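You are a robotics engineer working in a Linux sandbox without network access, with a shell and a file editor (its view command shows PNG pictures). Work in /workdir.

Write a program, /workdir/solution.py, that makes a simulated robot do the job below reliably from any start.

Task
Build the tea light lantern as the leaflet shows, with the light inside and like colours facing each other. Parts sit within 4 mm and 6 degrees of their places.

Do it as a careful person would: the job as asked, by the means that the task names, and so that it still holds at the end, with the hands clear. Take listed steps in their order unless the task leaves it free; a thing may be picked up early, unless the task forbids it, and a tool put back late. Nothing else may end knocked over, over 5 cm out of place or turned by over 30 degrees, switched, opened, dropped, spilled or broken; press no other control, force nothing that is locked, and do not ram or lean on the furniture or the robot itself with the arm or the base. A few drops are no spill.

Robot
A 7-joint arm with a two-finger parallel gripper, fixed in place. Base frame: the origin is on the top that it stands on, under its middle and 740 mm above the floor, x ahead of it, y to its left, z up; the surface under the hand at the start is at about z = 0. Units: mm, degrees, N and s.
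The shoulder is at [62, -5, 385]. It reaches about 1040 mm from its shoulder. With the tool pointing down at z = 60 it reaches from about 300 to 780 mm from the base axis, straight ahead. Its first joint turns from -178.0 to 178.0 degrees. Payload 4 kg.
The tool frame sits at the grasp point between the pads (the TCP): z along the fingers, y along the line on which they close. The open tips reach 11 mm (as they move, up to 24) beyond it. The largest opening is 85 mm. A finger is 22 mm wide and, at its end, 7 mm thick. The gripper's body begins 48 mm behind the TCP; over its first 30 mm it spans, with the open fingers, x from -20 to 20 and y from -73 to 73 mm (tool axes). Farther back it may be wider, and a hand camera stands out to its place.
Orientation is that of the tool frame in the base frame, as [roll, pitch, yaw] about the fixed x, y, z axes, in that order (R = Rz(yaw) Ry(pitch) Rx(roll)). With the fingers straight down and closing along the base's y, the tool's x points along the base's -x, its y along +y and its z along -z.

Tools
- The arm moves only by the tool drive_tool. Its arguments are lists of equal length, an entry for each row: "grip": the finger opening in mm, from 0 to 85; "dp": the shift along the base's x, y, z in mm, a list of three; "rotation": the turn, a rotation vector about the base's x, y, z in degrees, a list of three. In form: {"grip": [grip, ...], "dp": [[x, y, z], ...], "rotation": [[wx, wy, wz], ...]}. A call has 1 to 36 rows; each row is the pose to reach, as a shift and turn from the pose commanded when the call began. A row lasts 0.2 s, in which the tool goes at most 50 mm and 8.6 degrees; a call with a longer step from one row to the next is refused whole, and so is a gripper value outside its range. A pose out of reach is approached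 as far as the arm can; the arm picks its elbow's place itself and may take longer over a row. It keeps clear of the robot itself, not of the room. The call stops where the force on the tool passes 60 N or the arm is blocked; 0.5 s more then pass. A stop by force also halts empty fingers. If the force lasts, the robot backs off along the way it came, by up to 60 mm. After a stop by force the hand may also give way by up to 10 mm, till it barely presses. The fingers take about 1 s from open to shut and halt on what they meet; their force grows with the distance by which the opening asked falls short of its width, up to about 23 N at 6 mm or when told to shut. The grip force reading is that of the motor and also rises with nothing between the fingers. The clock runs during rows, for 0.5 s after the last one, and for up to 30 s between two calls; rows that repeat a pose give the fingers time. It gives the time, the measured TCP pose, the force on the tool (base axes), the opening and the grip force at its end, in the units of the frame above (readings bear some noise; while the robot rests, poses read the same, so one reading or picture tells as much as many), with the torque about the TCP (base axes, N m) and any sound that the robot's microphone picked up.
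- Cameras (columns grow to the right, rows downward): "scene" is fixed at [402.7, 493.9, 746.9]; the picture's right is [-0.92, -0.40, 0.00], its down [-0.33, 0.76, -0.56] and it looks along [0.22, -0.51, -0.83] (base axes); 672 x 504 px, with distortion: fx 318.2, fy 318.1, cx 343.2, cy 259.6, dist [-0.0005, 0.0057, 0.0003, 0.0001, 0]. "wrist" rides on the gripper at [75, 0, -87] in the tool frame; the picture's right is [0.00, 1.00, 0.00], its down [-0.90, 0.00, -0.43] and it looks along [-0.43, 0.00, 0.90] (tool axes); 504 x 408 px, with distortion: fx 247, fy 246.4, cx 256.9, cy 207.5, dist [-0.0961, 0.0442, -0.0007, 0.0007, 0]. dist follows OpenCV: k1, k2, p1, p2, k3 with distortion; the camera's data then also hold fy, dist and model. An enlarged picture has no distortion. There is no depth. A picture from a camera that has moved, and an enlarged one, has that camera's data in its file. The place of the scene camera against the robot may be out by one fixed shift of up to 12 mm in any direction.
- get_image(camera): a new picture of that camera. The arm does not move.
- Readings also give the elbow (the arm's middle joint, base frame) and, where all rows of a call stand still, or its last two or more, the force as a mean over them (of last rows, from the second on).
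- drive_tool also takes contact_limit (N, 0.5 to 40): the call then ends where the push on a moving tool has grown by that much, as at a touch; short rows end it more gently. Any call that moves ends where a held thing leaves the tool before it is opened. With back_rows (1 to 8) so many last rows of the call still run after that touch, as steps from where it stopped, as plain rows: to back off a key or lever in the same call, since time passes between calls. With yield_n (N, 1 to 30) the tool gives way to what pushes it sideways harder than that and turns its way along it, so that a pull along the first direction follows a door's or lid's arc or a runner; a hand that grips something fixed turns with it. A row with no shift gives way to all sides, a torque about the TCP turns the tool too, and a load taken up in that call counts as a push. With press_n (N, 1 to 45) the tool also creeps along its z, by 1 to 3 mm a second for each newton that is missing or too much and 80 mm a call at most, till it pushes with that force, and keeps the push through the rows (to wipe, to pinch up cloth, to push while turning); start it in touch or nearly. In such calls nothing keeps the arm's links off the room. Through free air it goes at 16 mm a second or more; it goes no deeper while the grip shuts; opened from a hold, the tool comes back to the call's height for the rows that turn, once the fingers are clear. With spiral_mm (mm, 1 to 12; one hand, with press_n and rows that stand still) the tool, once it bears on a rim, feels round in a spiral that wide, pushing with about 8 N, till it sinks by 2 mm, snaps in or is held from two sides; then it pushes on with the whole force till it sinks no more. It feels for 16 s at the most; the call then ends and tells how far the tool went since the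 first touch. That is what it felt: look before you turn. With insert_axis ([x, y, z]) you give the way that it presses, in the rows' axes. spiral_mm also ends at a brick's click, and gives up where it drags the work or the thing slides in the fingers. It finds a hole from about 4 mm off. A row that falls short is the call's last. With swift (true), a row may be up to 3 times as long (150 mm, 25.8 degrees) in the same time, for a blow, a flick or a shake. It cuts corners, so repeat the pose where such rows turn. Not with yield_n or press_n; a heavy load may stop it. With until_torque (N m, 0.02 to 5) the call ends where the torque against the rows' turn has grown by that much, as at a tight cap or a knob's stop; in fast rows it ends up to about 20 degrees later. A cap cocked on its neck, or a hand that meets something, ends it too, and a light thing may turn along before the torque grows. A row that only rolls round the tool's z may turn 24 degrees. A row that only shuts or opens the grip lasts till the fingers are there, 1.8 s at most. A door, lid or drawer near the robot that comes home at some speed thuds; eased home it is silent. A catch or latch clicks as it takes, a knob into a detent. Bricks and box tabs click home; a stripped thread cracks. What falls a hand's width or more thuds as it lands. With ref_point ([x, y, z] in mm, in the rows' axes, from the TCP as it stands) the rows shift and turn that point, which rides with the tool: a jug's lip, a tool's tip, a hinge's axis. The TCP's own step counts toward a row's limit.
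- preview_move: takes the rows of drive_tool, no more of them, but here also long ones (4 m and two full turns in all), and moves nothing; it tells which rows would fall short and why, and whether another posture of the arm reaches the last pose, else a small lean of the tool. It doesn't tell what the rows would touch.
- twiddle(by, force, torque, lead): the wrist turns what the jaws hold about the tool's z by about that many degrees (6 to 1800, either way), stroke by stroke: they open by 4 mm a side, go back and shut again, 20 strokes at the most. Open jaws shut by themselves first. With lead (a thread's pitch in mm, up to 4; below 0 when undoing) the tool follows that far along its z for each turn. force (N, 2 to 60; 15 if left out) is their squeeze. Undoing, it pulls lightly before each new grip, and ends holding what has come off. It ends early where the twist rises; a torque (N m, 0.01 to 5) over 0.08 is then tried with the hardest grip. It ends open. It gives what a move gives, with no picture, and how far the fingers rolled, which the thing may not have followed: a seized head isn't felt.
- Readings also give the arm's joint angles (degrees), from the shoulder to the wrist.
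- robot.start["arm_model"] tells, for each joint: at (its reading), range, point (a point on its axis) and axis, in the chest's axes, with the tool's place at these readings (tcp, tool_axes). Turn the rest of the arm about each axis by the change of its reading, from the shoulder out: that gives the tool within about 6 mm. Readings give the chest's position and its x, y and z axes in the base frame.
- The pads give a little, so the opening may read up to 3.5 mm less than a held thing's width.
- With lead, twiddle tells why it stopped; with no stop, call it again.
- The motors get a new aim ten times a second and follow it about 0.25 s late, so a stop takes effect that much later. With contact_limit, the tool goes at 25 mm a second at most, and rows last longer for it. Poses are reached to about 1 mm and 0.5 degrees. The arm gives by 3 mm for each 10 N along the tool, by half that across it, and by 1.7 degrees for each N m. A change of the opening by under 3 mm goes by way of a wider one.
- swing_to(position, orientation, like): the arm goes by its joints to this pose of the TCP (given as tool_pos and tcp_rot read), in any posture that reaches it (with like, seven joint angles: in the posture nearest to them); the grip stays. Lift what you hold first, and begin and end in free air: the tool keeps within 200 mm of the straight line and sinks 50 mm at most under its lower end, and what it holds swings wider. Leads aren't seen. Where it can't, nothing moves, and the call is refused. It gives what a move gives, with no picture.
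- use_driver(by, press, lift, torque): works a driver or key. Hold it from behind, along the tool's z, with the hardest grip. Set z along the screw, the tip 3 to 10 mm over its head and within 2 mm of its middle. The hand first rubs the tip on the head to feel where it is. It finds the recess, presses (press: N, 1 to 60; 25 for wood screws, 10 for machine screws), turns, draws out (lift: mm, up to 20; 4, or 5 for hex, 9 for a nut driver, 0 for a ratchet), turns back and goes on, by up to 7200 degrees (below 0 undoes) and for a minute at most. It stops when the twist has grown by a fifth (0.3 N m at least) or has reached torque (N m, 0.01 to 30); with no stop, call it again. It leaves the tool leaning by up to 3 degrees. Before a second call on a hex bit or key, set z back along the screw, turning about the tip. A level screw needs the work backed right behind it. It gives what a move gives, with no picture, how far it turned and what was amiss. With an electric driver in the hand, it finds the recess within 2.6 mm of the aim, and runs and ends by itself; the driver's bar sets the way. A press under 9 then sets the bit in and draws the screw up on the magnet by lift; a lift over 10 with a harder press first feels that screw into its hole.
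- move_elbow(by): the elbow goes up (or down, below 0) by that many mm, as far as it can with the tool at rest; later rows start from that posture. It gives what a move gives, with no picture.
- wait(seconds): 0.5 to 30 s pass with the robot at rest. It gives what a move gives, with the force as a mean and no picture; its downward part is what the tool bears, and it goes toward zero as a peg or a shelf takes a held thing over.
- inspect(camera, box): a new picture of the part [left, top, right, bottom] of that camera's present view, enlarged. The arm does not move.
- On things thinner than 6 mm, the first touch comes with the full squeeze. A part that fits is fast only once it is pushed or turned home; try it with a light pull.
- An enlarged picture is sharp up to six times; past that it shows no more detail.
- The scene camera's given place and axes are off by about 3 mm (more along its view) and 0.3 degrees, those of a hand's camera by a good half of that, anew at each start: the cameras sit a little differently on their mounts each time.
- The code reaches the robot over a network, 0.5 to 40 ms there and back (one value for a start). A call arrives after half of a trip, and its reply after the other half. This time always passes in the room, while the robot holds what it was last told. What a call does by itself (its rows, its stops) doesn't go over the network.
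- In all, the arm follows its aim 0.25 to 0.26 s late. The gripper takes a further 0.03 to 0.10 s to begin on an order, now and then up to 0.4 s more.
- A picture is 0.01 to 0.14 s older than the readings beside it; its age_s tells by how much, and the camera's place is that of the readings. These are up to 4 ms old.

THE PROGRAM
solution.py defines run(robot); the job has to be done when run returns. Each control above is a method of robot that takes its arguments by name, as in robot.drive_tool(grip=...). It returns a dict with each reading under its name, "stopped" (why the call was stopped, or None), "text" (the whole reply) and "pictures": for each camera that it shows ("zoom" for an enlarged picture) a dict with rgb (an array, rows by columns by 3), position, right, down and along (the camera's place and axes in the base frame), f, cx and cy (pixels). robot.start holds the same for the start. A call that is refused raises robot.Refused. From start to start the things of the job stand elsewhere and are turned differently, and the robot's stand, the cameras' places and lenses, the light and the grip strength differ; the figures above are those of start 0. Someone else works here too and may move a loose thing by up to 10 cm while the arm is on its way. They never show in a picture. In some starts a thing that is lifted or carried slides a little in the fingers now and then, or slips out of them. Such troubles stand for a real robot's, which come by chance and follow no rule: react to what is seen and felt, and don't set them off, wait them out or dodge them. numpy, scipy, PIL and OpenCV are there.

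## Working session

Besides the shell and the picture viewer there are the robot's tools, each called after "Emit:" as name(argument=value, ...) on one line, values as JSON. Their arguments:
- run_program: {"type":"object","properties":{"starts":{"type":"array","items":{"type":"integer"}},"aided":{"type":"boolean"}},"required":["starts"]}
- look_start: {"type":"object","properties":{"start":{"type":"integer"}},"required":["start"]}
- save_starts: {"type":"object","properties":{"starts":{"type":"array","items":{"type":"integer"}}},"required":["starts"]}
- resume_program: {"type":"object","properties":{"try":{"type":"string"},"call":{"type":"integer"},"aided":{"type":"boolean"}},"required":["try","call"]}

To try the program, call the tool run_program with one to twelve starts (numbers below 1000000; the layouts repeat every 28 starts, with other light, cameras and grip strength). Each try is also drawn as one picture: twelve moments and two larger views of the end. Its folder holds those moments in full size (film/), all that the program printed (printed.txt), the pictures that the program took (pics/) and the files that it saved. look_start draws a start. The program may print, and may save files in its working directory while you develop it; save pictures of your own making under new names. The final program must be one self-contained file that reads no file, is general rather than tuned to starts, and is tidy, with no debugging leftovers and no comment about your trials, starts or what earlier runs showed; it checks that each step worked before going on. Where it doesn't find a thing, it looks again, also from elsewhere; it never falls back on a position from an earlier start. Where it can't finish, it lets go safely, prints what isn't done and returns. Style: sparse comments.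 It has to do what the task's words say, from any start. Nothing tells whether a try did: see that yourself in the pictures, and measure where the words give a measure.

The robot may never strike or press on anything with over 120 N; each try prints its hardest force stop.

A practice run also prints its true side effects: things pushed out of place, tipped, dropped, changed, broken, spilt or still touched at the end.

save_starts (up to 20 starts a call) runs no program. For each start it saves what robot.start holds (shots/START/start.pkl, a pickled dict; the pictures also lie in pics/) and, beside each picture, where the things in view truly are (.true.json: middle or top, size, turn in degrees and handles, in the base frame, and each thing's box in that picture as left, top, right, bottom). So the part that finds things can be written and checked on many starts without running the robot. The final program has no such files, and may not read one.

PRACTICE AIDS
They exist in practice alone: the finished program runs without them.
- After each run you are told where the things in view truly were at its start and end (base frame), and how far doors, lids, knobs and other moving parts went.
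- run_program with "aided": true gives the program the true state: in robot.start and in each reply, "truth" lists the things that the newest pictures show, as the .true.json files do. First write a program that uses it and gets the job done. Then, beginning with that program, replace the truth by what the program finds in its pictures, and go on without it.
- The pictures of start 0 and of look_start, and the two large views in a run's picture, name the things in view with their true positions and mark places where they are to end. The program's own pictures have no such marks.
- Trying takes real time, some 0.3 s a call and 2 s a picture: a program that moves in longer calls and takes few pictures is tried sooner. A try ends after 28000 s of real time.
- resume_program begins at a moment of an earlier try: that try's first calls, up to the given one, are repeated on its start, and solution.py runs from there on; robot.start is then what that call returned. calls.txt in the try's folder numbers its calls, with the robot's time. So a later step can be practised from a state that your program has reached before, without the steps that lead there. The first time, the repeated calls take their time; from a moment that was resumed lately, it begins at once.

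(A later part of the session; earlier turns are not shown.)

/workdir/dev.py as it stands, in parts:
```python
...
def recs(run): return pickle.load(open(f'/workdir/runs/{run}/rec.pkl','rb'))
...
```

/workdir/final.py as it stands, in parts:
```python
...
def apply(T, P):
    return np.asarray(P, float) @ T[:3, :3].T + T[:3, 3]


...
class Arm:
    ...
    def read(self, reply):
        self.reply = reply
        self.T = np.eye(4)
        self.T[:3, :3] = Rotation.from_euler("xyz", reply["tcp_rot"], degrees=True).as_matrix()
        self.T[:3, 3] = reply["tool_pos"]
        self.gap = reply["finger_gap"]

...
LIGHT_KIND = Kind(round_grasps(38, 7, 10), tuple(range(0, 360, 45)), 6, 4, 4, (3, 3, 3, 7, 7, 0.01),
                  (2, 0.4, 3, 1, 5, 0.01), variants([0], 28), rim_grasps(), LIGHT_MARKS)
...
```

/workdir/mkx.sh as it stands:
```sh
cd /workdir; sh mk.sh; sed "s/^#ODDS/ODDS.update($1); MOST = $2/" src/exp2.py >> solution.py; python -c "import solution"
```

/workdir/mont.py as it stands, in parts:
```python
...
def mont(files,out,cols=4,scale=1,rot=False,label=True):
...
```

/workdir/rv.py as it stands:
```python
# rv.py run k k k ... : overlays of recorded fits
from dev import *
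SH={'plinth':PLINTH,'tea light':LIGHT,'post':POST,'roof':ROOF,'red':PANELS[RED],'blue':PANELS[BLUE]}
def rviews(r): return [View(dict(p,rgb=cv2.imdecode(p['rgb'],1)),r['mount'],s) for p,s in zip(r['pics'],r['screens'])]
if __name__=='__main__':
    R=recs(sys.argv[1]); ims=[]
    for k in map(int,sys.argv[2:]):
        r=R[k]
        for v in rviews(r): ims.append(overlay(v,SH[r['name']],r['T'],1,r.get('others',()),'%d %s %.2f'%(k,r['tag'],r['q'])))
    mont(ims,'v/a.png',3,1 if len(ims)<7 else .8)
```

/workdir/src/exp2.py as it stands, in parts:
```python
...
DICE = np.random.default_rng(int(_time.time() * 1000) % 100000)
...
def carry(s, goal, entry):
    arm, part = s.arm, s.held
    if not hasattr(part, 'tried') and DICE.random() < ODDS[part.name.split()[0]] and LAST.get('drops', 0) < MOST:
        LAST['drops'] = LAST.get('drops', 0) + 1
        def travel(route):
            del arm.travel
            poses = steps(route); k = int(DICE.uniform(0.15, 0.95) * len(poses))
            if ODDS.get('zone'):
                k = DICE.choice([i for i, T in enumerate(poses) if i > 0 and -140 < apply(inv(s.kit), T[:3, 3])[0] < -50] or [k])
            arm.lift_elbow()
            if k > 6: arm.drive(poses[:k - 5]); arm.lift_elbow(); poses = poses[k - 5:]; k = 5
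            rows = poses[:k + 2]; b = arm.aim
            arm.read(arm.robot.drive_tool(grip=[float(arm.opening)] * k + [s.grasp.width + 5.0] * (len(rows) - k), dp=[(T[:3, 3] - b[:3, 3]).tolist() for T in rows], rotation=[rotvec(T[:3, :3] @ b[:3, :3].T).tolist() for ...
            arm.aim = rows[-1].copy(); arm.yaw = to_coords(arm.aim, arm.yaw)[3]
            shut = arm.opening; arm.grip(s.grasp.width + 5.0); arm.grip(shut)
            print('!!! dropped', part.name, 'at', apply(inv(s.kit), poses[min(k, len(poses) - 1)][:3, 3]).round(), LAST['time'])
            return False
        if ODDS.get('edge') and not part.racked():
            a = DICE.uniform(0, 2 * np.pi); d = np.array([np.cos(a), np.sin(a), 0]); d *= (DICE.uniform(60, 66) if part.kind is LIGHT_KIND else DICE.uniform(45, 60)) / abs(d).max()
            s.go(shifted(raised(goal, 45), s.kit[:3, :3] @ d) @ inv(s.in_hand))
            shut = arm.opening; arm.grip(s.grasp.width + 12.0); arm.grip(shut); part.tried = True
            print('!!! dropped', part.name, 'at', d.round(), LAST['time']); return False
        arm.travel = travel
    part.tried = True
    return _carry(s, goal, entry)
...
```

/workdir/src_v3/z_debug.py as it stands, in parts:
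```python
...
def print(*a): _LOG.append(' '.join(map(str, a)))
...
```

Emit:
run_program(starts=[11,13,18,22,24,25], aided=true)

```text
start 11: the program ran to its end; ended at 1188 s after 713 calls; force stops 0; side effects: none; picture: runs/024_start11/film.png
truly, at the start (base frame, mm): battery tea light middle [515.0, 88.0, 27.0], turned 109.0 degrees; grooved lantern post middle [675.0, 215.0, 70.0], turned 0.0 degrees; grooved lantern post middle [728.0, 215.0, 70.0], turned 0.0 degrees; grooved lantern post middle [781.0, 215.0, 70.0], turned 0.0 degrees; grooved lantern post middle [834.0, 215.0, 70.0], turned 0.0 degrees; red window panel middle [425.0, 220.0, 58.0], turned -90.0 degrees; blue window panel middle [375.0, 220.0, 58.0], turned -90.0 degrees; red window panel middle [325.0, 220.0, 58.0], turned -90.0 degrees; blue window panel middle [275.0, 220.0, 58.0], turned -90.0 degrees; stepped lantern roof middle [314.0, 76.0, 33.0], turned -111.0 degrees; marble lantern plinth middle [550.0, 185.0, 23.0], turned -180.0 degrees; black project board middle [550.0, 160.0, 15.0], turned -180.0 degrees
truly, at the end (base frame, mm): battery tea light middle [550.0, 186.0, 51.0], turned 83.0 degrees; grooved lantern post middle [508.0, 227.0, 74.0], turned -90.0 degrees; grooved lantern post middle [592.0, 228.0, 74.0], turned -180.0 degrees; grooved lantern post middle [509.0, 143.0, 74.0], turned 0.0 degrees; grooved lantern post middle [593.0, 144.0, 74.0], turned 90.0 degrees; red window panel middle [550.0, 143.0, 82.0], turned -180.0 degrees; blue window panel middle [592.0, 186.0, 82.0], turned -90.0 degrees; red window panel middle [550.0, 228.0, 82.0], turned -180.0 degrees; blue window panel middle [509.0, 185.0, 82.0],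 turned -90.0 degrees; stepped lantern roof middle [701.0, 177.0, 33.0], turned -90.0 degrees; marble lantern plinth middle [551.0, 186.0, 23.0], turned -180.0 degrees; lantern leaflet middle [550.0, -110.0, 133.0], turned 180.0 degrees; black project board middle [551.0, 160.0, 15.0], turned 180.0 degrees
!!! dropped tea light at [66. 56.  0.] 64.2 !!! dropped roof at [58.  9.  0.] 785.6 Stopped: the roof was not found. Not in place: roof. FALSE: put_back/ seated/ lower/tea light carry/tea light lower/tea light carry/tea light lower/tea light carry/tea light put_back/

start 13: the program ran to its end; ended at 882 s after 476 calls; force stops 0; side effects: none; picture: runs/024_start13/film.png
truly, at the start (base frame, mm): battery tea light middle [540.0, 130.0, 27.0], turned 112.0 degrees; grooved lantern post middle [625.0, 265.0, 70.0], turned 0.0 degrees; grooved lantern post middle [678.0, 265.0, 70.0], turned 0.0 degrees; grooved lantern post middle [731.0, 265.0, 70.0], turned 0.0 degrees; grooved lantern post middle [784.0, 265.0, 70.0], turned 0.0 degrees; red window panel middle [375.0, 270.0, 58.0], turned -90.0 degrees; blue window panel middle [325.0, 270.0, 58.0], turned -90.0 degrees; red window panel middle [275.0, 270.0, 58.0], turned -90.0 degrees; blue window panel middle [225.0, 270.0, 58.0], turned -90.0 degrees; stepped lantern roof middle [336.0, 109.0, 33.0], turned 0.0 degrees; lantern leaflet middle [500.0, -60.0, 133.0], turned 180.0 degrees; marble lantern plinth middle [500.0, 235.0, 23.0], turned -180.0 degrees; black project board middle [500.0, 210.0, 15.0], turned -180.0 degrees
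truly, at the end (base frame, mm): battery tea light middle [500.0, 235.0, 51.0], turned 80.0 degrees; grooved lantern post middle [458.0, 277.0, 74.0], turned -88.0 degrees; grooved lantern post middle [543.0, 277.0, 74.0], turned -180.0 degrees; grooved lantern post middle [459.0, 193.0, 74.0], turned 0.0 degrees; grooved lantern post middle [543.0, 193.0, 74.0], turned 90.0 degrees; red window panel middle [501.0, 193.0, 82.0], turned -179.0 degrees; blue window panel middle [543.0, 234.0, 82.0], turned -90.0 degrees; red window panel middle [501.0, 277.0, 82.0], turned 180.0 degrees; blue window panel middle [459.0, 234.0, 82.0], turned -90.0 degrees; stepped lantern roof middle [517.0, 402.0, 23.0], turned 9.0 degrees; marble lantern plinth middle [501.0, 235.0, 23.0], turned -180.0 degrees; black project board middle [500.0, 210.0, 15.0], turned 180.0 degrees; lantern leaflet middle [500.0, -60.0, 133.0], turned 180.0 degrees
!!! dropped tea light at [-50. -63.   0.] 67.9 !!! dropped roof at [27. 52.  0.] 541.5 Stopped: the roof was not found. Not in place: roof. FALSE: put_back/ seated/ seated/ put_back/

start 18: the program ran to its end; ended at 716 s after 449 calls; force stops 0; side effects: none; picture: runs/024_start18/film.png
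truly, at the start (base frame, mm): battery tea light middle [658.0, 366.0, 23.0], turned -34.0 degrees; grooved lantern post middle [675.0, 265.0, 70.0], turned 0.0 degrees; grooved lantern post middle [728.0, 265.0, 70.0], turned 0.0 degrees; grooved lantern post middle [781.0, 265.0, 70.0], turned 0.0 degrees; grooved lantern post middle [834.0, 265.0, 70.0], turned 0.0 degrees; red window panel middle [425.0, 270.0, 58.0], turned -90.0 degrees; blue window panel middle [375.0, 270.0, 58.0], turned -90.0 degrees; red window panel middle [325.0, 270.0, 58.0], turned -90.0 degrees; blue window panel middle [275.0, 270.0, 58.0], turned -90.0 degrees; stepped lantern roof middle [365.0, 135.0, 33.0], turned -180.0 degrees
truly, at the end (base frame, mm): grooved lantern post middle [508.0, 278.0, 74.0], turned -90.0 degrees; grooved lantern post middle [592.0, 277.0, 74.0], turned 180.0 degrees; grooved lantern post middle [508.0, 194.0, 74.0], turned 0.0 degrees; red window panel middle [549.0, 278.0, 82.0], turned 180.0 degrees; stepped lantern roof middle [550.0, 236.0, 149.0], turned 180.0 degrees; marble lantern plinth middle [550.0, 235.0, 23.0], turned 180.0 degrees; black project board middle [550.0, 210.0, 15.0], turned -180.0 degrees; lantern leaflet middle [587.0, -63.0, 133.0], turned 180.0 degrees
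!!! dropped tea light at [60. 63.  0.] 85.3 !!! dropped roof at [  1. -47.   0.] 645.2 The lantern is built. FALSE: put_back/ seated/ seated/ seated/ put_back/ seated/

start 22: the program ran to its end; ended at 1067 s after 569 calls; force stops 0; side effects: none; picture: runs/024_start22/film.png
truly, at the start (base frame, mm): battery tea light middle [657.0, 318.0, 23.0], turned -25.0 degrees; grooved lantern post middle [625.0, 215.0, 70.0], turned 0.0 degrees; grooved lantern post middle [678.0, 215.0, 70.0], turned 0.0 degrees; grooved lantern post middle [731.0, 215.0, 70.0], turned 0.0 degrees; grooved lantern post middle [784.0, 215.0, 70.0], turned 0.0 degrees; red window panel middle [375.0, 220.0, 58.0], turned -90.0 degrees; blue window panel middle [325.0, 220.0, 58.0], turned -90.0 degrees; red window panel middle [275.0, 220.0, 58.0], turned -90.0 degrees; blue window panel middle [225.0, 220.0, 58.0], turned -90.0 degrees; stepped lantern roof middle [234.0, 85.0, 33.0], turned -57.0 degrees; marble lantern plinth middle [500.0, 185.0, 23.0], turned -180.0 degrees; black project board middle [500.0, 160.0, 15.0], turned -180.0 degrees
truly, at the end (base frame, mm): battery tea light middle [500.0, 185.0, 51.0], turned -99.0 degrees; grooved lantern post middle [458.0, 227.0, 74.0], turned -89.0 degrees; grooved lantern post middle [542.0, 227.0, 74.0], turned 180.0 degrees; grooved lantern post middle [458.0, 143.0, 74.0], turned 0.0 degrees; grooved lantern post middle [541.0, 143.0, 74.0], turned 90.0 degrees; red window panel middle [499.0, 144.0, 82.0], turned -180.0 degrees; blue window panel middle [542.0, 185.0, 82.0], turned -90.0 degrees; red window panel middle [499.0, 227.0, 82.0], turned -180.0 degrees; blue window panel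 middle [458.0, 184.0, 82.0], turned -90.0 degrees; stepped lantern roof middle [532.0, 349.0, 23.0], turned 83.0 degrees; marble lantern plinth middle [500.0, 185.0, 23.0], turned 180.0 degrees; lantern leaflet middle [500.0, -110.0, 133.0], turned 180.0 degrees; black project board middle [500.0, 160.0, 15.0], turned 180.0 degrees
!!! dropped tea light at [-45. -62.   0.] 86.5 !!! dropped roof at [ 9. 57.  0.] 651.1 Stopped: the roof was not found. Not in place: roof. FALSE: put_back/ seated/ seated/ descend/ seated/ put_back/

start 24: the program ran to its end; ended at 903 s after 484 calls; force stops 0; side effects: none; picture: runs/024_start24/film.png
truly, at the start (base frame, mm): battery tea light middle [165.0, 286.0, 23.0], turned 5.0 degrees; grooved lantern post middle [375.0, 235.0, 70.0], turned 180.0 degrees; grooved lantern post middle [322.0, 235.0, 70.0], turned 180.0 degrees; grooved lantern post middle [269.0, 235.0, 70.0], turned 180.0 degrees; grooved lantern post middle [216.0, 235.0, 70.0], turned 180.0 degrees; red window panel middle [625.0, 230.0, 58.0], turned 90.0 degrees; blue window panel middle [675.0, 230.0, 58.0], turned 90.0 degrees; red window panel middle [725.0, 230.0, 58.0], turned 90.0 degrees; blue window panel middle [775.0, 230.0, 58.0], turned 90.0 degrees; stepped lantern roof middle [693.0, 346.0, 33.0], turned -92.0 degrees; marble lantern plinth middle [500.0, 265.0, 23.0], turned 0.0 degrees
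truly, at the end (base frame, mm): battery tea light middle [500.0, 265.0, 51.0], turned 155.0 degrees; grooved lantern post middle [543.0, 306.0, 74.0], turned 180.0 degrees; grooved lantern post middle [459.0, 307.0, 74.0], turned -91.0 degrees; grooved lantern post middle [542.0, 223.0, 74.0], turned 89.0 degrees; grooved lantern post middle [458.0, 223.0, 74.0], turned 0.0 degrees; red window panel middle [500.0, 306.0, 82.0], turned 0.0 degrees; blue window panel middle [543.0, 265.0, 82.0], turned 90.0 degrees; red window panel middle [500.0, 223.0, 82.0], turned 0.0 degrees; blue window panel middle [458.0, 266.0, 82.0], turned 89.0 degrees; stepped lantern roof middle [629.0, 268.0, 51.0], turned -91.0 degrees; marble lantern plinth middle [500.0, 265.0, 23.0], turned 0.0 degrees; black project board middle [500.0, 290.0, 15.0], turned 0.0 degrees; lantern leaflet middle [487.0, 556.0, 133.0], turned 1.0 degrees
!!! dropped tea light at [-34. -65.   0.] 94.7 !!! dropped roof at [-47.  -3.   0.] 567.9 Stopped: the roof was not found. Not in place: roof. FALSE: put_back/ seated/ put_back/

start 25: the program ran to its end; ended at 1485 s after 869 calls; force stops 0; side effects: none; picture: runs/024_start25/film.png
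truly, at the start (base frame, mm): battery tea light middle [787.0, 102.0, 27.0], turned -111.0 degrees; grooved lantern post middle [675.0, 215.0, 70.0], turned 0.0 degrees; grooved lantern post middle [728.0, 215.0, 70.0], turned 0.0 degrees; grooved lantern post middle [781.0, 215.0, 70.0], turned 0.0 degrees; grooved lantern post middle [834.0, 215.0, 70.0], turned 0.0 degrees; red window panel middle [425.0, 220.0, 58.0], turned -90.0 degrees; blue window panel middle [375.0, 220.0, 58.0], turned -90.0 degrees; red window panel middle [325.0, 220.0, 58.0], turned -90.0 degrees; blue window panel middle [275.0, 220.0, 58.0], turned -90.0 degrees; stepped lantern roof middle [389.0, 87.0, 33.0], turned 121.0 degrees
truly, at the end (base frame, mm): grooved lantern post middle [508.0, 225.0, 74.0], turned -90.0 degrees; grooved lantern post middle [592.0, 225.0, 74.0], turned 180.0 degrees; grooved lantern post middle [508.0, 141.0, 74.0], turned 0.0 degrees; grooved lantern post middle [592.0, 141.0, 74.0], turned 89.0 degrees; red window panel middle [549.0, 225.0, 82.0], turned 180.0 degrees; blue window panel middle [507.0, 183.0, 82.0], turned -90.0 degrees; stepped lantern roof middle [549.0, 184.0, 149.0], turned 90.0 degrees; marble lantern plinth middle [550.0, 183.0, 23.0], turned 180.0 degrees; black project board middle [550.0, 158.0, 15.0], turned 180.0 degrees; lantern leaflet middle [552.0, -112.0, 133.0], turned -179.0 degrees
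!!! dropped tea light at [65. -1.  0.] 91.1 !!! dropped roof at [49. -3.  0.] 1408.5 The lantern is built. FALSE: descend/ put_back/ seated/ lower/tea light carry/tea light lower/tea light carry/tea light descend/ descend/ seated/ seated/ put_back/ seated/
```

```bash
cd /workdir; cat > t37.py <<'E'
from rv import *
ims=[]
for run in ('024_start11','024_start13','024_start22','024_start24'):
    R=recs(run); ks=[k for k,r in enumerate(R) if r['tag']=='roof skin200']; r=R[ks[0]]
    print(run,ks,r['truth'],apply(inv(r['kit']),r['truth']['centre']).round())
    for v in rviews(r): ims.append(v.lens['rgb'][:,:,::-1].copy())
mont(ims,'v/a.png',3,.8)
E
python t37.py; for r in 18 25; do grep -A14 'dropped roof' runs/024_start$r/log.txt | grep -E 'variant|skin' | cut -c1-200; grep -A60 'dropped roof' runs/024_start$r/log.txt | grep -E 'PLAN'; done
```

```text
024_start11 [224, 229, 235, 240, 245, 250, 255, 263] {'name': 'stepped lantern roof', 'centre': [701.0, 177.0, 33.0], 'size': [116.0, 116.0, 50.0], 'yaw': -90.0, 'tilt': 154, 'foot_top_z': [-25.0, 90.0]} [151.  -8.  33.]
024_start13 [117, 122, 128, 133, 138, 143, 148, 153] {'name': 'stepped lantern roof', 'centre': [517.0, 402.0, 23.0], 'size': [116.0, 116.0, 50.0], 'yaw': 9.0, 'tilt': 145, 'foot_top_z': [-30.0, 77.0]} [ 17. 167.  23.]
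024_start22 [130, 135, 141, 146, 151, 156, 161, 166] {'name': 'stepped lantern roof', 'centre': [532.0, 349.0, 23.0], 'size': [116.0, 116.0, 50.0], 'yaw': 83.0, 'tilt': 145, 'foot_top_z': [-30.0, 77.0]} [ 32. 164.  23.]
024_start24 [117, 123, 129, 134, 139, 144, 149, 154] {'name': 'stepped lantern roof', 'centre': [629.0, 268.0, 51.0], 'size': [116.0, 116.0, 50.0], 'yaw': -91.0, 'tilt': 123, 'foot_top_z': [-12.0, 113.0]} [-129.   -4.   51.]
  @124 661.7 roof variant q 0.29 [565.14 126.83  34.64] K [  15. -108.   35.] yaw 96.1 tilt 143.9 moved [-2.7   1.51  4.07] ERR [  15.14  -61.17 -122.36] -178.0 0
  @125 661.7 roof skin72 q 0.40 [550.36 188.98 156.13] K [  0. -46. 156.] yaw 3.5 tilt 3.2 moved [ 0.52  0.66 61.13] ERR [ 0.36  0.98 -0.87] -178.0 0
# PLAN 0 std [ 0.  0. 57.] lean 0>0 goal [ -0.   0. 149.] [-0.  0.  1.] entry 8
  @327 1424.8 roof variant q 0.37 [652.3  127.35  32.76] K [103. -58.  33.] yaw 170.3 tilt 144.2 moved [  14.19 -115.69    2.18] ERR [  59.3   -49.65 -123.24] 92.0 1
  @328 1424.8 roof skin72 q 0.20 [594.3  176.05 156.55] K [ 45.  -9. 156.] yaw 91.5 tilt 3.4 moved [ 1.2  -1.   61.55] ERR [ 1.3  -0.95  0.55] 92.0 1
# PLAN 0 std [ 0.  0. 57.] lean 1>0 goal [ -0.  -2. 149.] [ 0. -0.  1.] entry 8
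```

View /workdir/v/a.png

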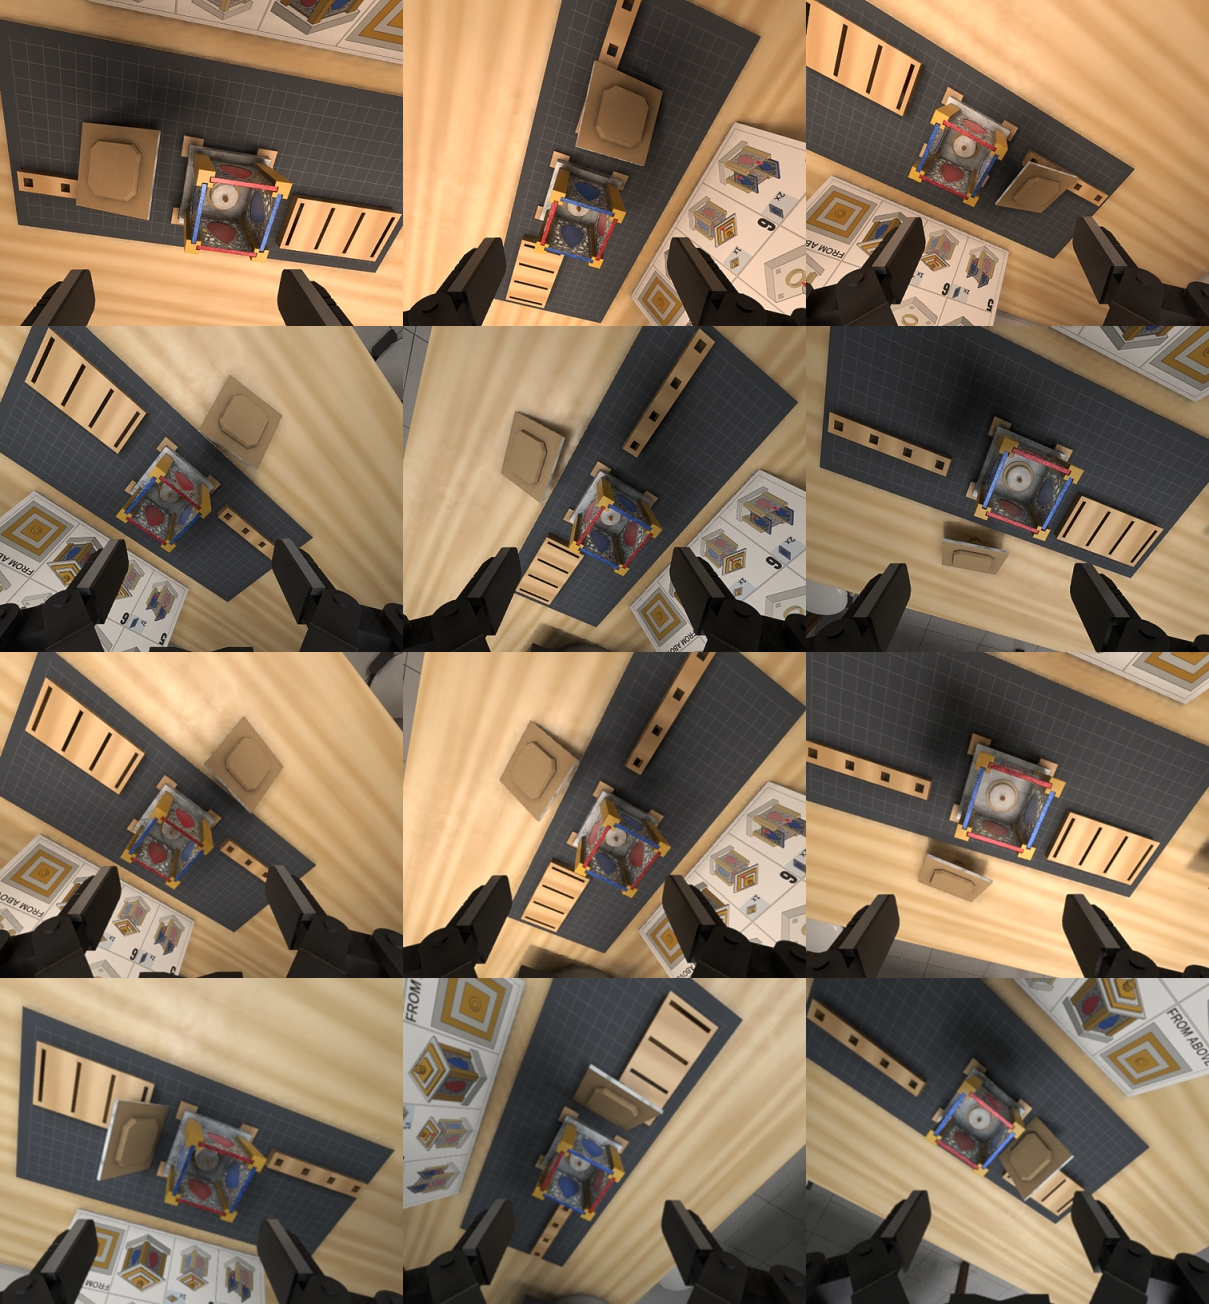

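```bash
cd /workdir; python - <<'E'
s=open('/workdir/src/exp2.py').read()
s=s.replace("a = DICE.uniform(0, 2 * np.pi);","a = DICE.uniform(0, 2 * np.pi) if part.kind is LIGHT_KIND else np.radians(DICE.uniform(205, 260));").replace("DICE.uniform(45, 60)","DICE.uniform(55, 80)")
open('/workdir/src/exp2.py','w').write(s)
E
sh mkx.sh "roof=1,edge=1" 9
```

```text
1657 solution.py
```

Emit:
run_program(starts=[0,3,5,8,9,14], aided=true)

```text
start 0: the program ran to its end; ended at 741 s after 508 calls; force stops 0; side effects: none; picture: runs/025_start0/film.png
truly, at the start (base frame, mm): battery tea light middle [124.0, 325.0, 19.0], turned -51.0 degrees; grooved lantern post middle [375.0, 235.0, 70.0], turned -180.0 degrees; grooved lantern post middle [322.0, 235.0, 70.0], turned -180.0 degrees; grooved lantern post middle [269.0, 235.0, 70.0], turned -180.0 degrees; grooved lantern post middle [216.0, 235.0, 70.0], turned -180.0 degrees; red window panel middle [625.0, 230.0, 58.0], turned 90.0 degrees; blue window panel middle [675.0, 230.0, 58.0], turned 90.0 degrees; red window panel middle [725.0, 230.0, 58.0], turned 90.0 degrees; blue window panel middle [775.0, 230.0, 58.0], turned 90.0 degrees; stepped lantern roof middle [755.0, 369.0, 33.0], turned -56.0 degrees
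truly, at the end (base frame, mm): grooved lantern post middle [542.0, 307.0, 74.0], turned 179.0 degrees; grooved lantern post middle [458.0, 308.0, 74.0], turned -90.0 degrees; grooved lantern post middle [542.0, 223.0, 74.0], turned 90.0 degrees; red window panel middle [501.0, 308.0, 82.0], turned 0.0 degrees; stepped lantern roof middle [501.0, 265.0, 149.0], turned -180.0 degrees; marble lantern plinth middle [500.0, 265.0, 23.0], turned 0.0 degrees; black project board middle [500.0, 290.0, 15.0], turned 0.0 degrees; lantern leaflet middle [504.0, 565.0, 133.0], turned 1.0 degrees
!!! dropped roof at [-75. -37.   0.] 528.6 The lantern is built. FALSE: take/blue panel put_back/ seated/ seated/

start 3: the program ran to its end; ended at 719 s after 500 calls; force stops 0; side effects: none; picture: runs/025_start3/film.png
truly, at the start (base frame, mm): battery tea light middle [737.0, 265.0, 27.0], turned -170.0 degrees; grooved lantern post middle [625.0, 215.0, 70.0], turned 0.0 degrees; grooved lantern post middle [678.0, 215.0, 70.0], turned 0.0 degrees; grooved lantern post middle [731.0, 215.0, 70.0], turned 0.0 degrees; grooved lantern post middle [784.0, 215.0, 70.0], turned 0.0 degrees; red window panel middle [375.0, 220.0, 58.0], turned -90.0 degrees; blue window panel middle [325.0, 220.0, 58.0], turned -90.0 degrees; red window panel middle [275.0, 220.0, 58.0], turned -90.0 degrees; blue window panel middle [225.0, 220.0, 58.0], turned -90.0 degrees; stepped lantern roof middle [321.0, 98.0, 33.0], turned -171.0 degrees
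truly, at the end (base frame, mm): grooved lantern post middle [458.0, 227.0, 74.0], turned -90.0 degrees; grooved lantern post middle [542.0, 226.0, 74.0], turned 180.0 degrees; grooved lantern post middle [458.0, 143.0, 74.0], turned -1.0 degrees; red window panel middle [500.0, 226.0, 82.0], turned 180.0 degrees; stepped lantern roof middle [500.0, 185.0, 149.0], turned 90.0 degrees; marble lantern plinth middle [500.0, 185.0, 23.0], turned 180.0 degrees; black project board middle [500.0, 160.0, 15.0], turned 180.0 degrees; lantern leaflet middle [525.0, -112.0, 133.0], turned 179.0 degrees
!!! dropped roof at [-23. -80.   0.] 509.8 The lantern is built. FALSE: take/blue panel descend/ put_back/ seated/ carry/roof put_back/ seated/

start 5: the program ran to its end; ended at 706 s after 436 calls; force stops 0; side effects: none; picture: runs/025_start5/film.png
truly, at the start (base frame, mm): battery tea light middle [172.0, -704.0, 27.0], turned -4.0 degrees; grooved lantern post middle [265.0, -625.0, 70.0], turned -90.0 degrees; grooved lantern post middle [265.0, -678.0, 70.0], turned -90.0 degrees; grooved lantern post middle [265.0, -731.0, 70.0], turned -90.0 degrees; grooved lantern post middle [265.0, -784.0, 70.0], turned -90.0 degrees; red window panel middle [270.0, -375.0, 58.0], turned 180.0 degrees; blue window panel middle [270.0, -325.0, 58.0], turned 180.0 degrees; red window panel middle [270.0, -275.0, 58.0], turned 180.0 degrees; blue window panel middle [270.0, -225.0, 58.0], turned 180.0 degrees; stepped lantern roof middle [142.0, -264.0, 33.0], turned -94.0 degrees; black project board middle [210.0, -500.0, 15.0], turned 90.0 degrees; marble lantern plinth middle [235.0, -500.0, 23.0], turned 90.0 degrees
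truly, at the end (base frame, mm): battery tea light middle [234.0, -500.0, 51.0], turned -49.0 degrees; grooved lantern post middle [276.0, -458.0, 74.0], turned 180.0 degrees; grooved lantern post middle [277.0, -543.0, 74.0], turned 90.0 degrees; grooved lantern post middle [192.0, -458.0, 74.0], turned -90.0 degrees; grooved lantern post middle [192.0, -542.0, 74.0], turned -1.0 degrees; red window panel middle [192.0, -500.0, 82.0], turned 90.0 degrees; blue window panel middle [234.0, -543.0, 82.0], turned 180.0 degrees; red window panel middle [277.0, -501.0, 82.0], turned 90.0 degrees; blue window panel middle [234.0, -458.0, 82.0], turned 180.0 degrees; stepped lantern roof middle [86.0, -460.0, 33.0], turned -88.0 degrees; marble lantern plinth middle [235.0, -500.0, 23.0], turned 90.0 degrees; black project board middle [210.0, -500.0, 15.0], turned 90.0 degrees; lantern leaflet middle [-53.0, -479.0, 133.0], turned 93.0 degrees
!!! dropped roof at [-42. -56.   0.] 412.4 Stopped: the roof was not found. Not in place: roof. FALSE: put_back/

start 8: the program ran to its end; ended at 732 s after 461 calls; force stops 0; side effects: none; picture: runs/025_start8/film.png
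truly, at the start (base frame, mm): battery tea light middle [31.0, -418.0, 27.0], turned -25.0 degrees; grooved lantern post middle [215.0, -575.0, 70.0], turned -90.0 degrees; grooved lantern post middle [215.0, -628.0, 70.0], turned -90.0 degrees; grooved lantern post middle [215.0, -681.0, 70.0], turned -90.0 degrees; grooved lantern post middle [215.0, -734.0, 70.0], turned -90.0 degrees; red window panel middle [220.0, -325.0, 58.0], turned -180.0 degrees; blue window panel middle [220.0, -275.0, 58.0], turned -180.0 degrees; red window panel middle [220.0, -225.0, 58.0], turned -180.0 degrees; blue window panel middle [220.0, -175.0, 58.0], turned -180.0 degrees; stepped lantern roof middle [87.0, -230.0, 33.0], turned -33.0 degrees; marble lantern plinth middle [185.0, -450.0, 23.0], turned 90.0 degrees; black project board middle [160.0, -450.0, 15.0], turned 90.0 degrees
truly, at the end (base frame, mm): battery tea light middle [185.0, -451.0, 51.0], turned 20.0 degrees; grooved lantern post middle [228.0, -409.0, 74.0], turned -180.0 degrees; grooved lantern post middle [228.0, -493.0, 74.0], turned 89.0 degrees; grooved lantern post middle [143.0, -409.0, 74.0], turned -92.0 degrees; grooved lantern post middle [143.0, -493.0, 74.0], turned 0.0 degrees; red window panel middle [143.0, -451.0, 82.0], turned 89.0 degrees; blue window panel middle [185.0, -492.0, 82.0], turned -180.0 degrees; red window panel middle [228.0, -451.0, 82.0], turned 89.0 degrees; blue window panel middle [186.0, -409.0, 82.0], turned -180.0 degrees; stepped lantern roof middle [138.0, -276.0, 33.0], turned -16.0 degrees; marble lantern plinth middle [185.0, -451.0, 23.0], turned 90.0 degrees; black project board middle [160.0, -450.0, 15.0], turned 90.0 degrees; lantern leaflet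 middle [-111.0, -434.0, 133.0], turned 91.0 degrees
!!! dropped roof at [-72. -38.   0.] 418.3 Stopped: the roof was not found. Not in place: roof. FALSE: put_back/

start 9: the program ran to its end; ended at 1089 s after 607 calls; force stops 0; side effects: none; picture: runs/025_start9/film.png
truly, at the start (base frame, mm): battery tea light middle [573.0, 360.0, 25.0], turned -68.0 degrees; grooved lantern post middle [675.0, 265.0, 70.0], turned 0.0 degrees; grooved lantern post middle [728.0, 265.0, 70.0], turned 0.0 degrees; grooved lantern post middle [781.0, 265.0, 70.0], turned 0.0 degrees; grooved lantern post middle [834.0, 265.0, 70.0], turned 0.0 degrees; red window panel middle [425.0, 270.0, 58.0], turned -90.0 degrees; blue window panel middle [375.0, 270.0, 58.0], turned -90.0 degrees; red window panel middle [325.0, 270.0, 58.0], turned -90.0 degrees; blue window panel middle [275.0, 270.0, 58.0], turned -90.0 degrees; stepped lantern roof middle [319.0, 150.0, 33.0], turned 9.0 degrees; lantern leaflet middle [629.0, -61.0, 133.0], turned 179.0 degrees; marble lantern plinth middle [550.0, 235.0, 23.0], turned -180.0 degrees; black project board middle [550.0, 210.0, 15.0], turned -180.0 degrees
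truly, at the end (base frame, mm): battery tea light middle [550.0, 236.0, 51.0], turned -114.0 degrees; grooved lantern post middle [508.0, 278.0, 74.0], turned -90.0 degrees; grooved lantern post middle [592.0, 277.0, 74.0], turned 180.0 degrees; grooved lantern post middle [507.0, 193.0, 74.0], turned 0.0 degrees; grooved lantern post middle [592.0, 193.0, 74.0], turned 90.0 degrees; red window panel middle [549.0, 193.0, 82.0], turned 180.0 degrees; blue window panel middle [592.0, 236.0, 82.0], turned -90.0 degrees; red window panel middle [549.0, 278.0, 82.0], turned -180.0 degrees; blue window panel middle [507.0, 235.0, 82.0], turned -90.0 degrees; stepped lantern roof middle [488.0, 67.0, 24.0], turned -10.0 degrees; marble lantern plinth middle [550.0, 235.0, 23.0], turned 180.0 degrees; lantern leaflet middle [629.0, -62.0, 133.0], turned 180.0 degrees; black project board middle [550.0, 210.0, 15.0], turned 180.0 degrees
!!! dropped roof at [-21. -78.   0.] 466.8 Stopped: the roof was not found. Not in place: roof. FALSE: take/red panel put_back/ seated/

start 14: the program ran to its end; ended at 872 s after 527 calls; force stops 0; side effects: none; picture: runs/025_start14/film.png
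truly, at the start (base frame, mm): battery tea light middle [547.0, 359.0, 27.0], turned 19.0 degrees; grooved lantern post middle [375.0, 235.0, 70.0], turned -180.0 degrees; grooved lantern post middle [322.0, 235.0, 70.0], turned -180.0 degrees; grooved lantern post middle [269.0, 235.0, 70.0], turned -180.0 degrees; grooved lantern post middle [216.0, 235.0, 70.0], turned -180.0 degrees; red window panel middle [625.0, 230.0, 58.0], turned 90.0 degrees; blue window panel middle [675.0, 230.0, 58.0], turned 90.0 degrees; red window panel middle [725.0, 230.0, 58.0], turned 90.0 degrees; blue window panel middle [775.0, 230.0, 58.0], turned 90.0 degrees; stepped lantern roof middle [747.0, 363.0, 33.0], turned -87.0 degrees; lantern leaflet middle [498.0, 550.0, 133.0], turned -2.0 degrees; marble lantern plinth middle [500.0, 265.0, 23.0], turned 0.0 degrees; black project board middle [500.0, 290.0, 15.0], turned 0.0 degrees
truly, at the end (base frame, mm): battery tea light middle [499.0, 265.0, 51.0], turned -65.0 degrees; grooved lantern post middle [541.0, 306.0, 74.0], turned 180.0 degrees; grooved lantern post middle [458.0, 307.0, 74.0], turned -90.0 degrees; grooved lantern post middle [542.0, 223.0, 74.0], turned 90.0 degrees; grooved lantern post middle [458.0, 223.0, 74.0], turned 0.0 degrees; red window panel middle [499.0, 307.0, 82.0], turned -1.0 degrees; blue window panel middle [541.0, 264.0, 82.0], turned 91.0 degrees; red window panel middle [499.0, 224.0, 82.0], turned 0.0 degrees; blue window panel middle [458.0, 266.0, 82.0], turned 90.0 degrees; stepped lantern roof middle [585.0, 340.0, 88.0], turned -74.0 degrees; marble lantern plinth middle [500.0, 265.0, 23.0], turned 0.0 degrees; black project board middle [500.0, 290.0, 15.0], turned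 0.0 degrees; lantern leaflet middle [498.0, 550.0, 133.0], turned -2.0 degrees
!!! dropped roof at [-76. -74.   0.] 470.3 Stopped: the roof was not found. Not in place: roof. FALSE: put_back/
```

```bash
cd /workdir; for r in 0 3 5 8 9 14; do echo == $r; sed -n '/dropped roof/,$p' runs/025_start$r/log.txt | grep -E 'PLAN|shove|FALSE|variant|skin|gauge|STOP|heard' | grep -v plinth | sed 's/moved \[[^]]*\]//; s/ \[[^]]*\] K / K /' | cut -c1-130 | head -16; done; sed -i "s/for run in (.*):/for run in ('025_start5','025_start8','025_start9','025_start14'):/" t37.py; python t37.py
```

```text
== 0
# FALSE put_back/
  @121 542.9 roof variant q 0.35 K [-162.  -58.   35.] yaw -137.4 tilt 154.1  ERR [-5.43  1.39  3.04] -83.0 153
  @122 542.9 roof skin72 q 0.00 K [-76. -39.  95.] yaw 0.0 tilt 0.0  ERR [-90.8  -17.49  63.  ] -83.0 153
  @123 556.2 roof variant q 0.88 K [-167.  -58.   32.] yaw -123.2 tilt 154.6  ERR [-0.11  0.78 -0.04] -83.0 153
  @124 567.6 roof variant q 0.96 K [-167.  -57.   33.] yaw -122.7 tilt 153.4  ERR [0.11 0.35 0.99] -83.0 153
  @125 567.6 roof variant q 0.96 K [-167.  -57.   33.] yaw -122.6 tilt 153.4  ERR [0.11 0.35 1.  ] -83.0 153
# FALSE seated/
# PLAN 919 w10 [-64. -13.  14.] lean 72>62 goal [-160.  190.   43.] [-0.3 -0.4  0.9] entry 0
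# shove roof 567.6 call 414
    585.5 follow [662.84 332.52  68.18] err [1.16 0.48 1.62] F [-0.7, 0.9, 1.3] g 0.0 4 [29 73  0 40  0 66  1] el [418 189 506] ST
  @127 599.6 roof variant q 0.92 K [-196.  -27.   32.] yaw -108.0 tilt 151.6  ERR [-0.28  0.99  0.54] -51.0 152
  @128 599.6 roof variant q 0.92 K [-196.  -27.   32.] yaw -108.0 tilt 151.6  ERR [-0.28  1.    0.54] -51.0 152
# shove roof 599.6 call 425
  @129 634.3 roof variant q 0.91 K [-243.  -31.   32.] yaw -94.0 tilt 145.3  ERR [0.42 1.04 0.95] -4.0 145
  @130 634.3 roof variant q 0.91 K [-243.  -31.   32.] yaw -94.0 tilt 145.3  ERR [0.42 1.04 0.96] -4.0 145
# PLAN 132 w10 [-63.   7.  14.] lean 56>61 goal [160. 190.  43.] [-0.2 -0.4  0.9] entry 0
== 3
# FALSE put_back/
  @112 523.9 roof variant q 0.81 K [   7. -141.   32.] yaw -174.6 tilt 145.2  ERR [ 0.14 -0.07  1.5 ] -175.0 145
  @113 533.9 roof variant q 0.87 K [   7. -141.   32.] yaw -174.5 tilt 145.4  ERR [ 0.35 -0.2   1.41] -175.0 145
  @114 533.9 roof variant q 0.87 K [   7. -141.   32.] yaw -174.5 tilt 145.4  ERR [ 0.35 -0.19  1.41] -175.0 145
# FALSE seated/
# shove roof 533.9 call 397
  @115 565.4 roof variant q 0.85 K [  64. -147.   32.] yaw -178.6 tilt 145.3  ERR [ 0.8  -0.17  1.65] -178.0 145
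  @116 565.4 roof variant q 0.85 K [  64. -147.   32.] yaw -178.6 tilt 145.3  ERR [ 0.8  -0.17  1.66] -178.0 145
# shove roof 565.4 call 411
  @117 602.7 roof variant q 0.88 K [  -3. -122.   32.] yaw 157.1 tilt 145.3  ERR [ 0.35 -0.83  1.48] 158.0 145
  @118 613.0 roof variant q 0.88 K [  -3. -122.   32.] yaw 157.4 tilt 145.4  ERR [ 0.19 -0.9   1.4 ] 158.0 145
  @119 613.0 roof variant q 0.88 K [  -3. -122.   32.] yaw 157.4 tilt 145.4  ERR [ 0.19 -0.9   1.4 ] 158.0 145
# PLAN 537 w10 [-64.  17.  14.] lean 58>62 goal [-160.  190.   43.] [ 0.4 -0.3  0.9] entry 0
  @123 637.0 roof gauge<take q 0.79 K [  -6. -122.   78.] yaw 157.0 tilt 145.2  ERR [-1.46  0.46  1.5 ] 158.0 145
# FALSE carry/roof
# FALSE put_back/
== 5
# FALSE put_back/
  @97 427.4 roof variant q 0.18 K [ -43. -131.   33.] yaw 37.0 tilt 152.8  ERR [18.33  3.2   0.23] -88.0 180
  @98 427.4 roof skin72 q 0.00 K [-39. -58.  95.] yaw 0.0 tilt 0.0  ERR [91.14 -0.28 62.  ] -88.0 180
  @99 444.9 roof variant q 0.34 K [ -39. -151.   42.] yaw -153.0 tilt 143.5  ERR [-2.51 -0.23  8.91] -88.0 180
  @100 444.9 roof skin200 q 0.00 K [-39. -58.  25.] yaw 0.0 tilt 0.0  ERR [91.1  -0.29 -8.  ] -88.0 180
  @104 472.7 roof variant q 0.24 K [ -41. -134.   37.] yaw 5.3 tilt 147.1  ERR [15.3   1.26  3.81] -88.0 180
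  @105 472.7 roof skin200 q 0.00 K [ 0.  0. 25.] yaw 0.0 tilt 0.0  ERR [148.85 -39.57  -7.72] -88.0 180
  @106 472.7 roof variant q 0.27 K [  1.  -1. 142.] yaw -179.4 tilt 1.9  ERR [148.08 -40.63 109.71] -88.0 180
  @110 502.6 roof variant q 0.43 K [ -41. -145.   32.] yaw 11.3 tilt 145.7  ERR [ 4.26  1.82 -0.43] -88.0 180
  @111 502.6 roof skin200 q 0.00 K [ -67. -149.   33.] yaw 0.0 tilt 0.0  ERR [-0.15 27.43  0.  ] -88.0 180
  @115 526.0 roof variant q 0.36 K [ -42. -146.   34.] yaw 32.1 tilt 149.1  ERR [2.73 2.71 0.83] -88.0 180
  @116 526.0 roof skin200 q 0.00 K [ -25. -125.   33.] yaw 0.0 tilt 0.0  ERR [ 23.85 -14.57   0.  ] -88.0 180
  @120 550.8 roof variant q 0.13 K [372. -11.  30.] yaw -88.6 tilt 144.3  ERR [ 137.86 -411.6    -2.33] -88.0 180
  @121 550.8 roof skin200 q 0.00 K [250.   0.  25.] yaw 0.0 tilt 0.0  ERR [ 148.63 -289.57   -7.72] -88.0 180
  @125 575.8 roof variant q 0.11 K [-59. 164.  33.] yaw 3.0 tilt 151.2  ERR [312.81  19.75   0.26] -88.0 180
  @126 575.8 roof skin200 q 0.00 K [-250.    0.   25.] yaw 0.0 tilt 0.0  ERR [149.08 210.43  -7.72] -88.0 180
== 8
# FALSE put_back/
  @97 433.4 roof variant q 0.26 K [-137.  -29.   34.] yaw 16.4 tilt 142.5  ERR [ 17.83 -37.5    0.93] -16.0 155
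  @98 433.4 roof skin72 q 0.00 K [-70. -39.  95.] yaw 0.0 tilt 0.0  ERR [   7.86 -104.06   62.  ] -16.0 155
  @99 450.5 roof variant q 0.26 K [-190.  -67.   31.] yaw 166.2 tilt 144.8  ERR [-20.17  16.05  -1.99] -16.0 155
  @100 450.5 roof skin200 q 0.00 K [-70. -39.  25.] yaw 0.0 tilt 0.0  ERR [   7.87 -103.9    -8.  ] -16.0 155
  @104 476.3 roof variant q 0.18 K [-167.   -5.   29.] yaw -48.8 tilt 141.0  ERR [42.12 -7.6  -3.59] -16.0 155
  @105 476.3 roof skin200 q 0.00 K [ 0. -0. 25.] yaw 0.0 tilt 0.0  ERR [  47.09 -174.26   -7.76] -16.0 155
  @106 476.3 roof variant q 0.34 K [  1.  -0. 142.] yaw -90.5 tilt 3.9  ERR [  46.98 -175.13  109.67] -16.0 155
  @110 511.6 roof variant q 0.06 K [-140.  189.   31.] yaw -111.2 tilt 146.9  ERR [236.08 -34.54  -2.07] -16.0 155
  @111 511.6 roof skin200 q 0.00 K [-322.  313.   33.] yaw 0.0 tilt 0.0  ERR [360.09 147.74   0.  ] -16.0 155
  @115 534.6 roof variant q 0.15 K [-370.   32.   30.] yaw 156.1 tilt 145.5  ERR [ 79.39 196.22  -3.08] -16.0 155
  @116 534.6 roof skin200 q 0.00 K [-274.  220.   33.] yaw 0.0 tilt 0.0  ERR [267.09  99.74   0.  ] -16.0 155
  @120 560.5 roof variant q 0.22 K [376. -11.  30.] yaw -91.5 tilt 142.4  ERR [  35.54 -549.79   -2.42] -16.0 155
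  @121 560.5 roof skin200 q 0.00 K [250.   0.  25.] yaw 0.0 tilt 0.0  ERR [  46.93 -424.25   -7.76] -16.0 155
  @125 585.4 roof variant q 0.87 K [-174.  -48.   31.] yaw -114.9 tilt 156.2  ERR [-0.76 -0.33 -1.6 ] -16.0 155
  @126 599.1 roof variant q 0.26 K [-179.  -68.   31.] yaw -11.7 tilt 145.3  ERR [-21.05   5.22  -1.43] -16.0 155
== 9
# FALSE put_back/
  @105 481.9 roof variant q 0.78 K [  10. -141.   32.] yaw -173.4 tilt 145.5  ERR [0.41 0.23 1.18] 5.0 145
  @106 493.1 roof variant q 0.75 K [   9. -141.   32.] yaw -174.6 tilt 145.5  ERR [0.38 0.1  0.99] 5.0 145
  @107 493.1 roof variant q 0.75 K [   9. -141.   32.] yaw -174.6 tilt 145.5  ERR [0.38 0.11 0.99] 5.0 145
# FALSE seated/
# shove roof 493.1 call 341
  @108 526.2 roof variant q 0.80 K [  68. -146.   32.] yaw -177.2 tilt 145.3  ERR [-0.09 -0.69  1.5 ] 2.0 145
  @109 526.2 roof variant q 0.80 K [  68. -146.   32.] yaw -177.2 tilt 145.3  ERR [-0.09 -0.69  1.5 ] 2.0 145
# shove roof 526.2 call 354
  @110 560.9 roof variant q 0.75 K [ -14. -169.   30.] yaw -142.6 tilt 151.4  ERR [0.36 0.15 1.14] 18.0 152
  @111 571.3 roof variant q 0.76 K [ -14. -169.   30.] yaw -142.7 tilt 151.5  ERR [0.18 0.01 1.05] 18.0 152
  @112 571.3 roof variant q 0.76 K [ -14. -169.   30.] yaw -142.7 tilt 151.5  ERR [0.18 0.01 1.04] 18.0 152
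# shove roof 571.3 call 375
    591.9 follow [532.41  75.36  73.23] err [0.09 0.04 0.87] F [0.4, 0.5, 0.6] g 0.0 4 [ -3  52 -19 100  27  33  28] el [389 -24 6
  @113 606.3 roof variant q 0.75 K [  -7. -176.   25.] yaw -81.0 tilt 152.7  ERR [0.02 0.   1.38] 10.0 153
  @114 617.9 roof variant q 0.36 K [  -6. -173.   33.] yaw -87.6 tilt 144.1  ERR [0.92 2.86 9.04] 10.0 153
== 14
# FALSE put_back/
  @103 484.9 roof variant q 0.30 K [ -86. -119.   30.] yaw -70.3 tilt 144.1  ERR [  0.69  44.04 -57.77] -74.0 62
  @104 484.9 roof skin72 q 0.40 K [-84. -73.  86.] yaw -0.2 tilt 59.1  ERR [-1.44 -2.24 -2.24] -74.0 62
  @105 484.9 roof variant q 0.57 K [-82. -74.  87.] yaw -0.4 tilt 58.5  ERR [-3.28 -1.2  -1.09] -74.0 62
  @106 501.8 roof variant q 0.36 K [-55. -46.  30.] yaw -101.6 tilt 144.2  ERR [-30.32 -29.72 -57.51] -74.0 62
  @107 501.8 roof skin200 q 0.40 K [-83. -74.  83.] yaw -0.1 tilt 59.5  ERR [-2.91 -1.77 -4.55] -74.0 62
  @108 519.2 roof variant q 0.37 K [-76. -48.  30.] yaw -167.4 tilt 149.7  ERR [ -9.44 -27.6  -58.35] -74.0 62
  @109 519.2 roof skin72 q 0.40 K [-83. -75.  85.] yaw -87.8 tilt 57.7  ERR [-2.78 -0.85 -2.7 ] -74.0 62
  @110 519.2 roof variant q 0.58 K [-82. -74.  87.] yaw -90.3 tilt 58.7  ERR [-3.32 -1.33 -1.2 ] -74.0 62
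  @114 538.6 roof variant q 0.28 K [-129.  -94.   30.] yaw -52.8 tilt 140.4  ERR [ 43.47  18.03 -57.88] -74.0 62
  @115 538.6 roof skin200 q 0.40 K [-84. -74.  89.] yaw -89.9 tilt 55.8  ERR [-1.89 -1.95  1.17] -74.0 62
  @116 552.1 roof variant q 0.35 K [-50. -60.  36.] yaw 164.0 tilt 148.7  ERR [-35.16 -15.71 -52.07] -74.0 62
  @117 552.1 roof skin72 q 0.40 K [-83. -75.  85.] yaw -179.7 tilt 57.4  ERR [-2.92 -0.34 -2.59] -74.0 62
  @118 552.1 roof variant q 0.57 K [-82. -75.  87.] yaw 89.6 tilt 58.6  ERR [-3.16 -0.84 -0.59] -74.0 62
  @122 582.5 roof variant q 0.04 K [-576.  190.   29.] yaw -13.8 tilt 145.8  ERR [ 489.61 -266.04  -58.82] -74.0 62
  @123 582.5 roof skin200 q 0.00 K [-398.  361.   33.] yaw 0.0 tilt 0.0  ERR [ 311.35 -437.29  -55.  ] -74.0 62
025_start5 [100, 105, 111, 116, 121, 126, 131, 136] {'name': 'stepped lantern roof', 'centre': [86.0, -460.0, 33.0], 'size': [116.0, 116.0, 50.0], 'yaw': -88.0, 'tilt': 180, 'foot_top_z': [8.0, 58.0]} [ -39. -149.   33.]
025_start8 [100, 105, 111, 116, 121, 132] {'name': 'stepped lantern roof', 'centre': [138.0, -276.0, 33.0], 'size': [116.0, 116.0, 50.0], 'yaw': -16.0, 'tilt': 155, 'foot_top_z': [-25.0, 90.0]} [-174.  -47.   33.]
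025_start9 [127, 138, 143, 148, 153, 158] {'name': 'stepped lantern roof', 'centre': [488.0, 67.0, 24.0], 'size': [116.0, 116.0, 50.0], 'yaw': -10.0, 'tilt': 153, 'foot_top_z': [-24.0, 73.0]} [ -62. -168.   24.]
025_start14 [107, 115, 123, 128, 133, 138, 146, 151] {'name': 'stepped lantern roof', 'centre': [585.0, 340.0, 88.0], 'size': [116.0, 116.0, 50.0], 'yaw': -74.0, 'tilt': 62, 'foot_top_z': [4.0, 171.0]} [-86. -75.  88.]
```

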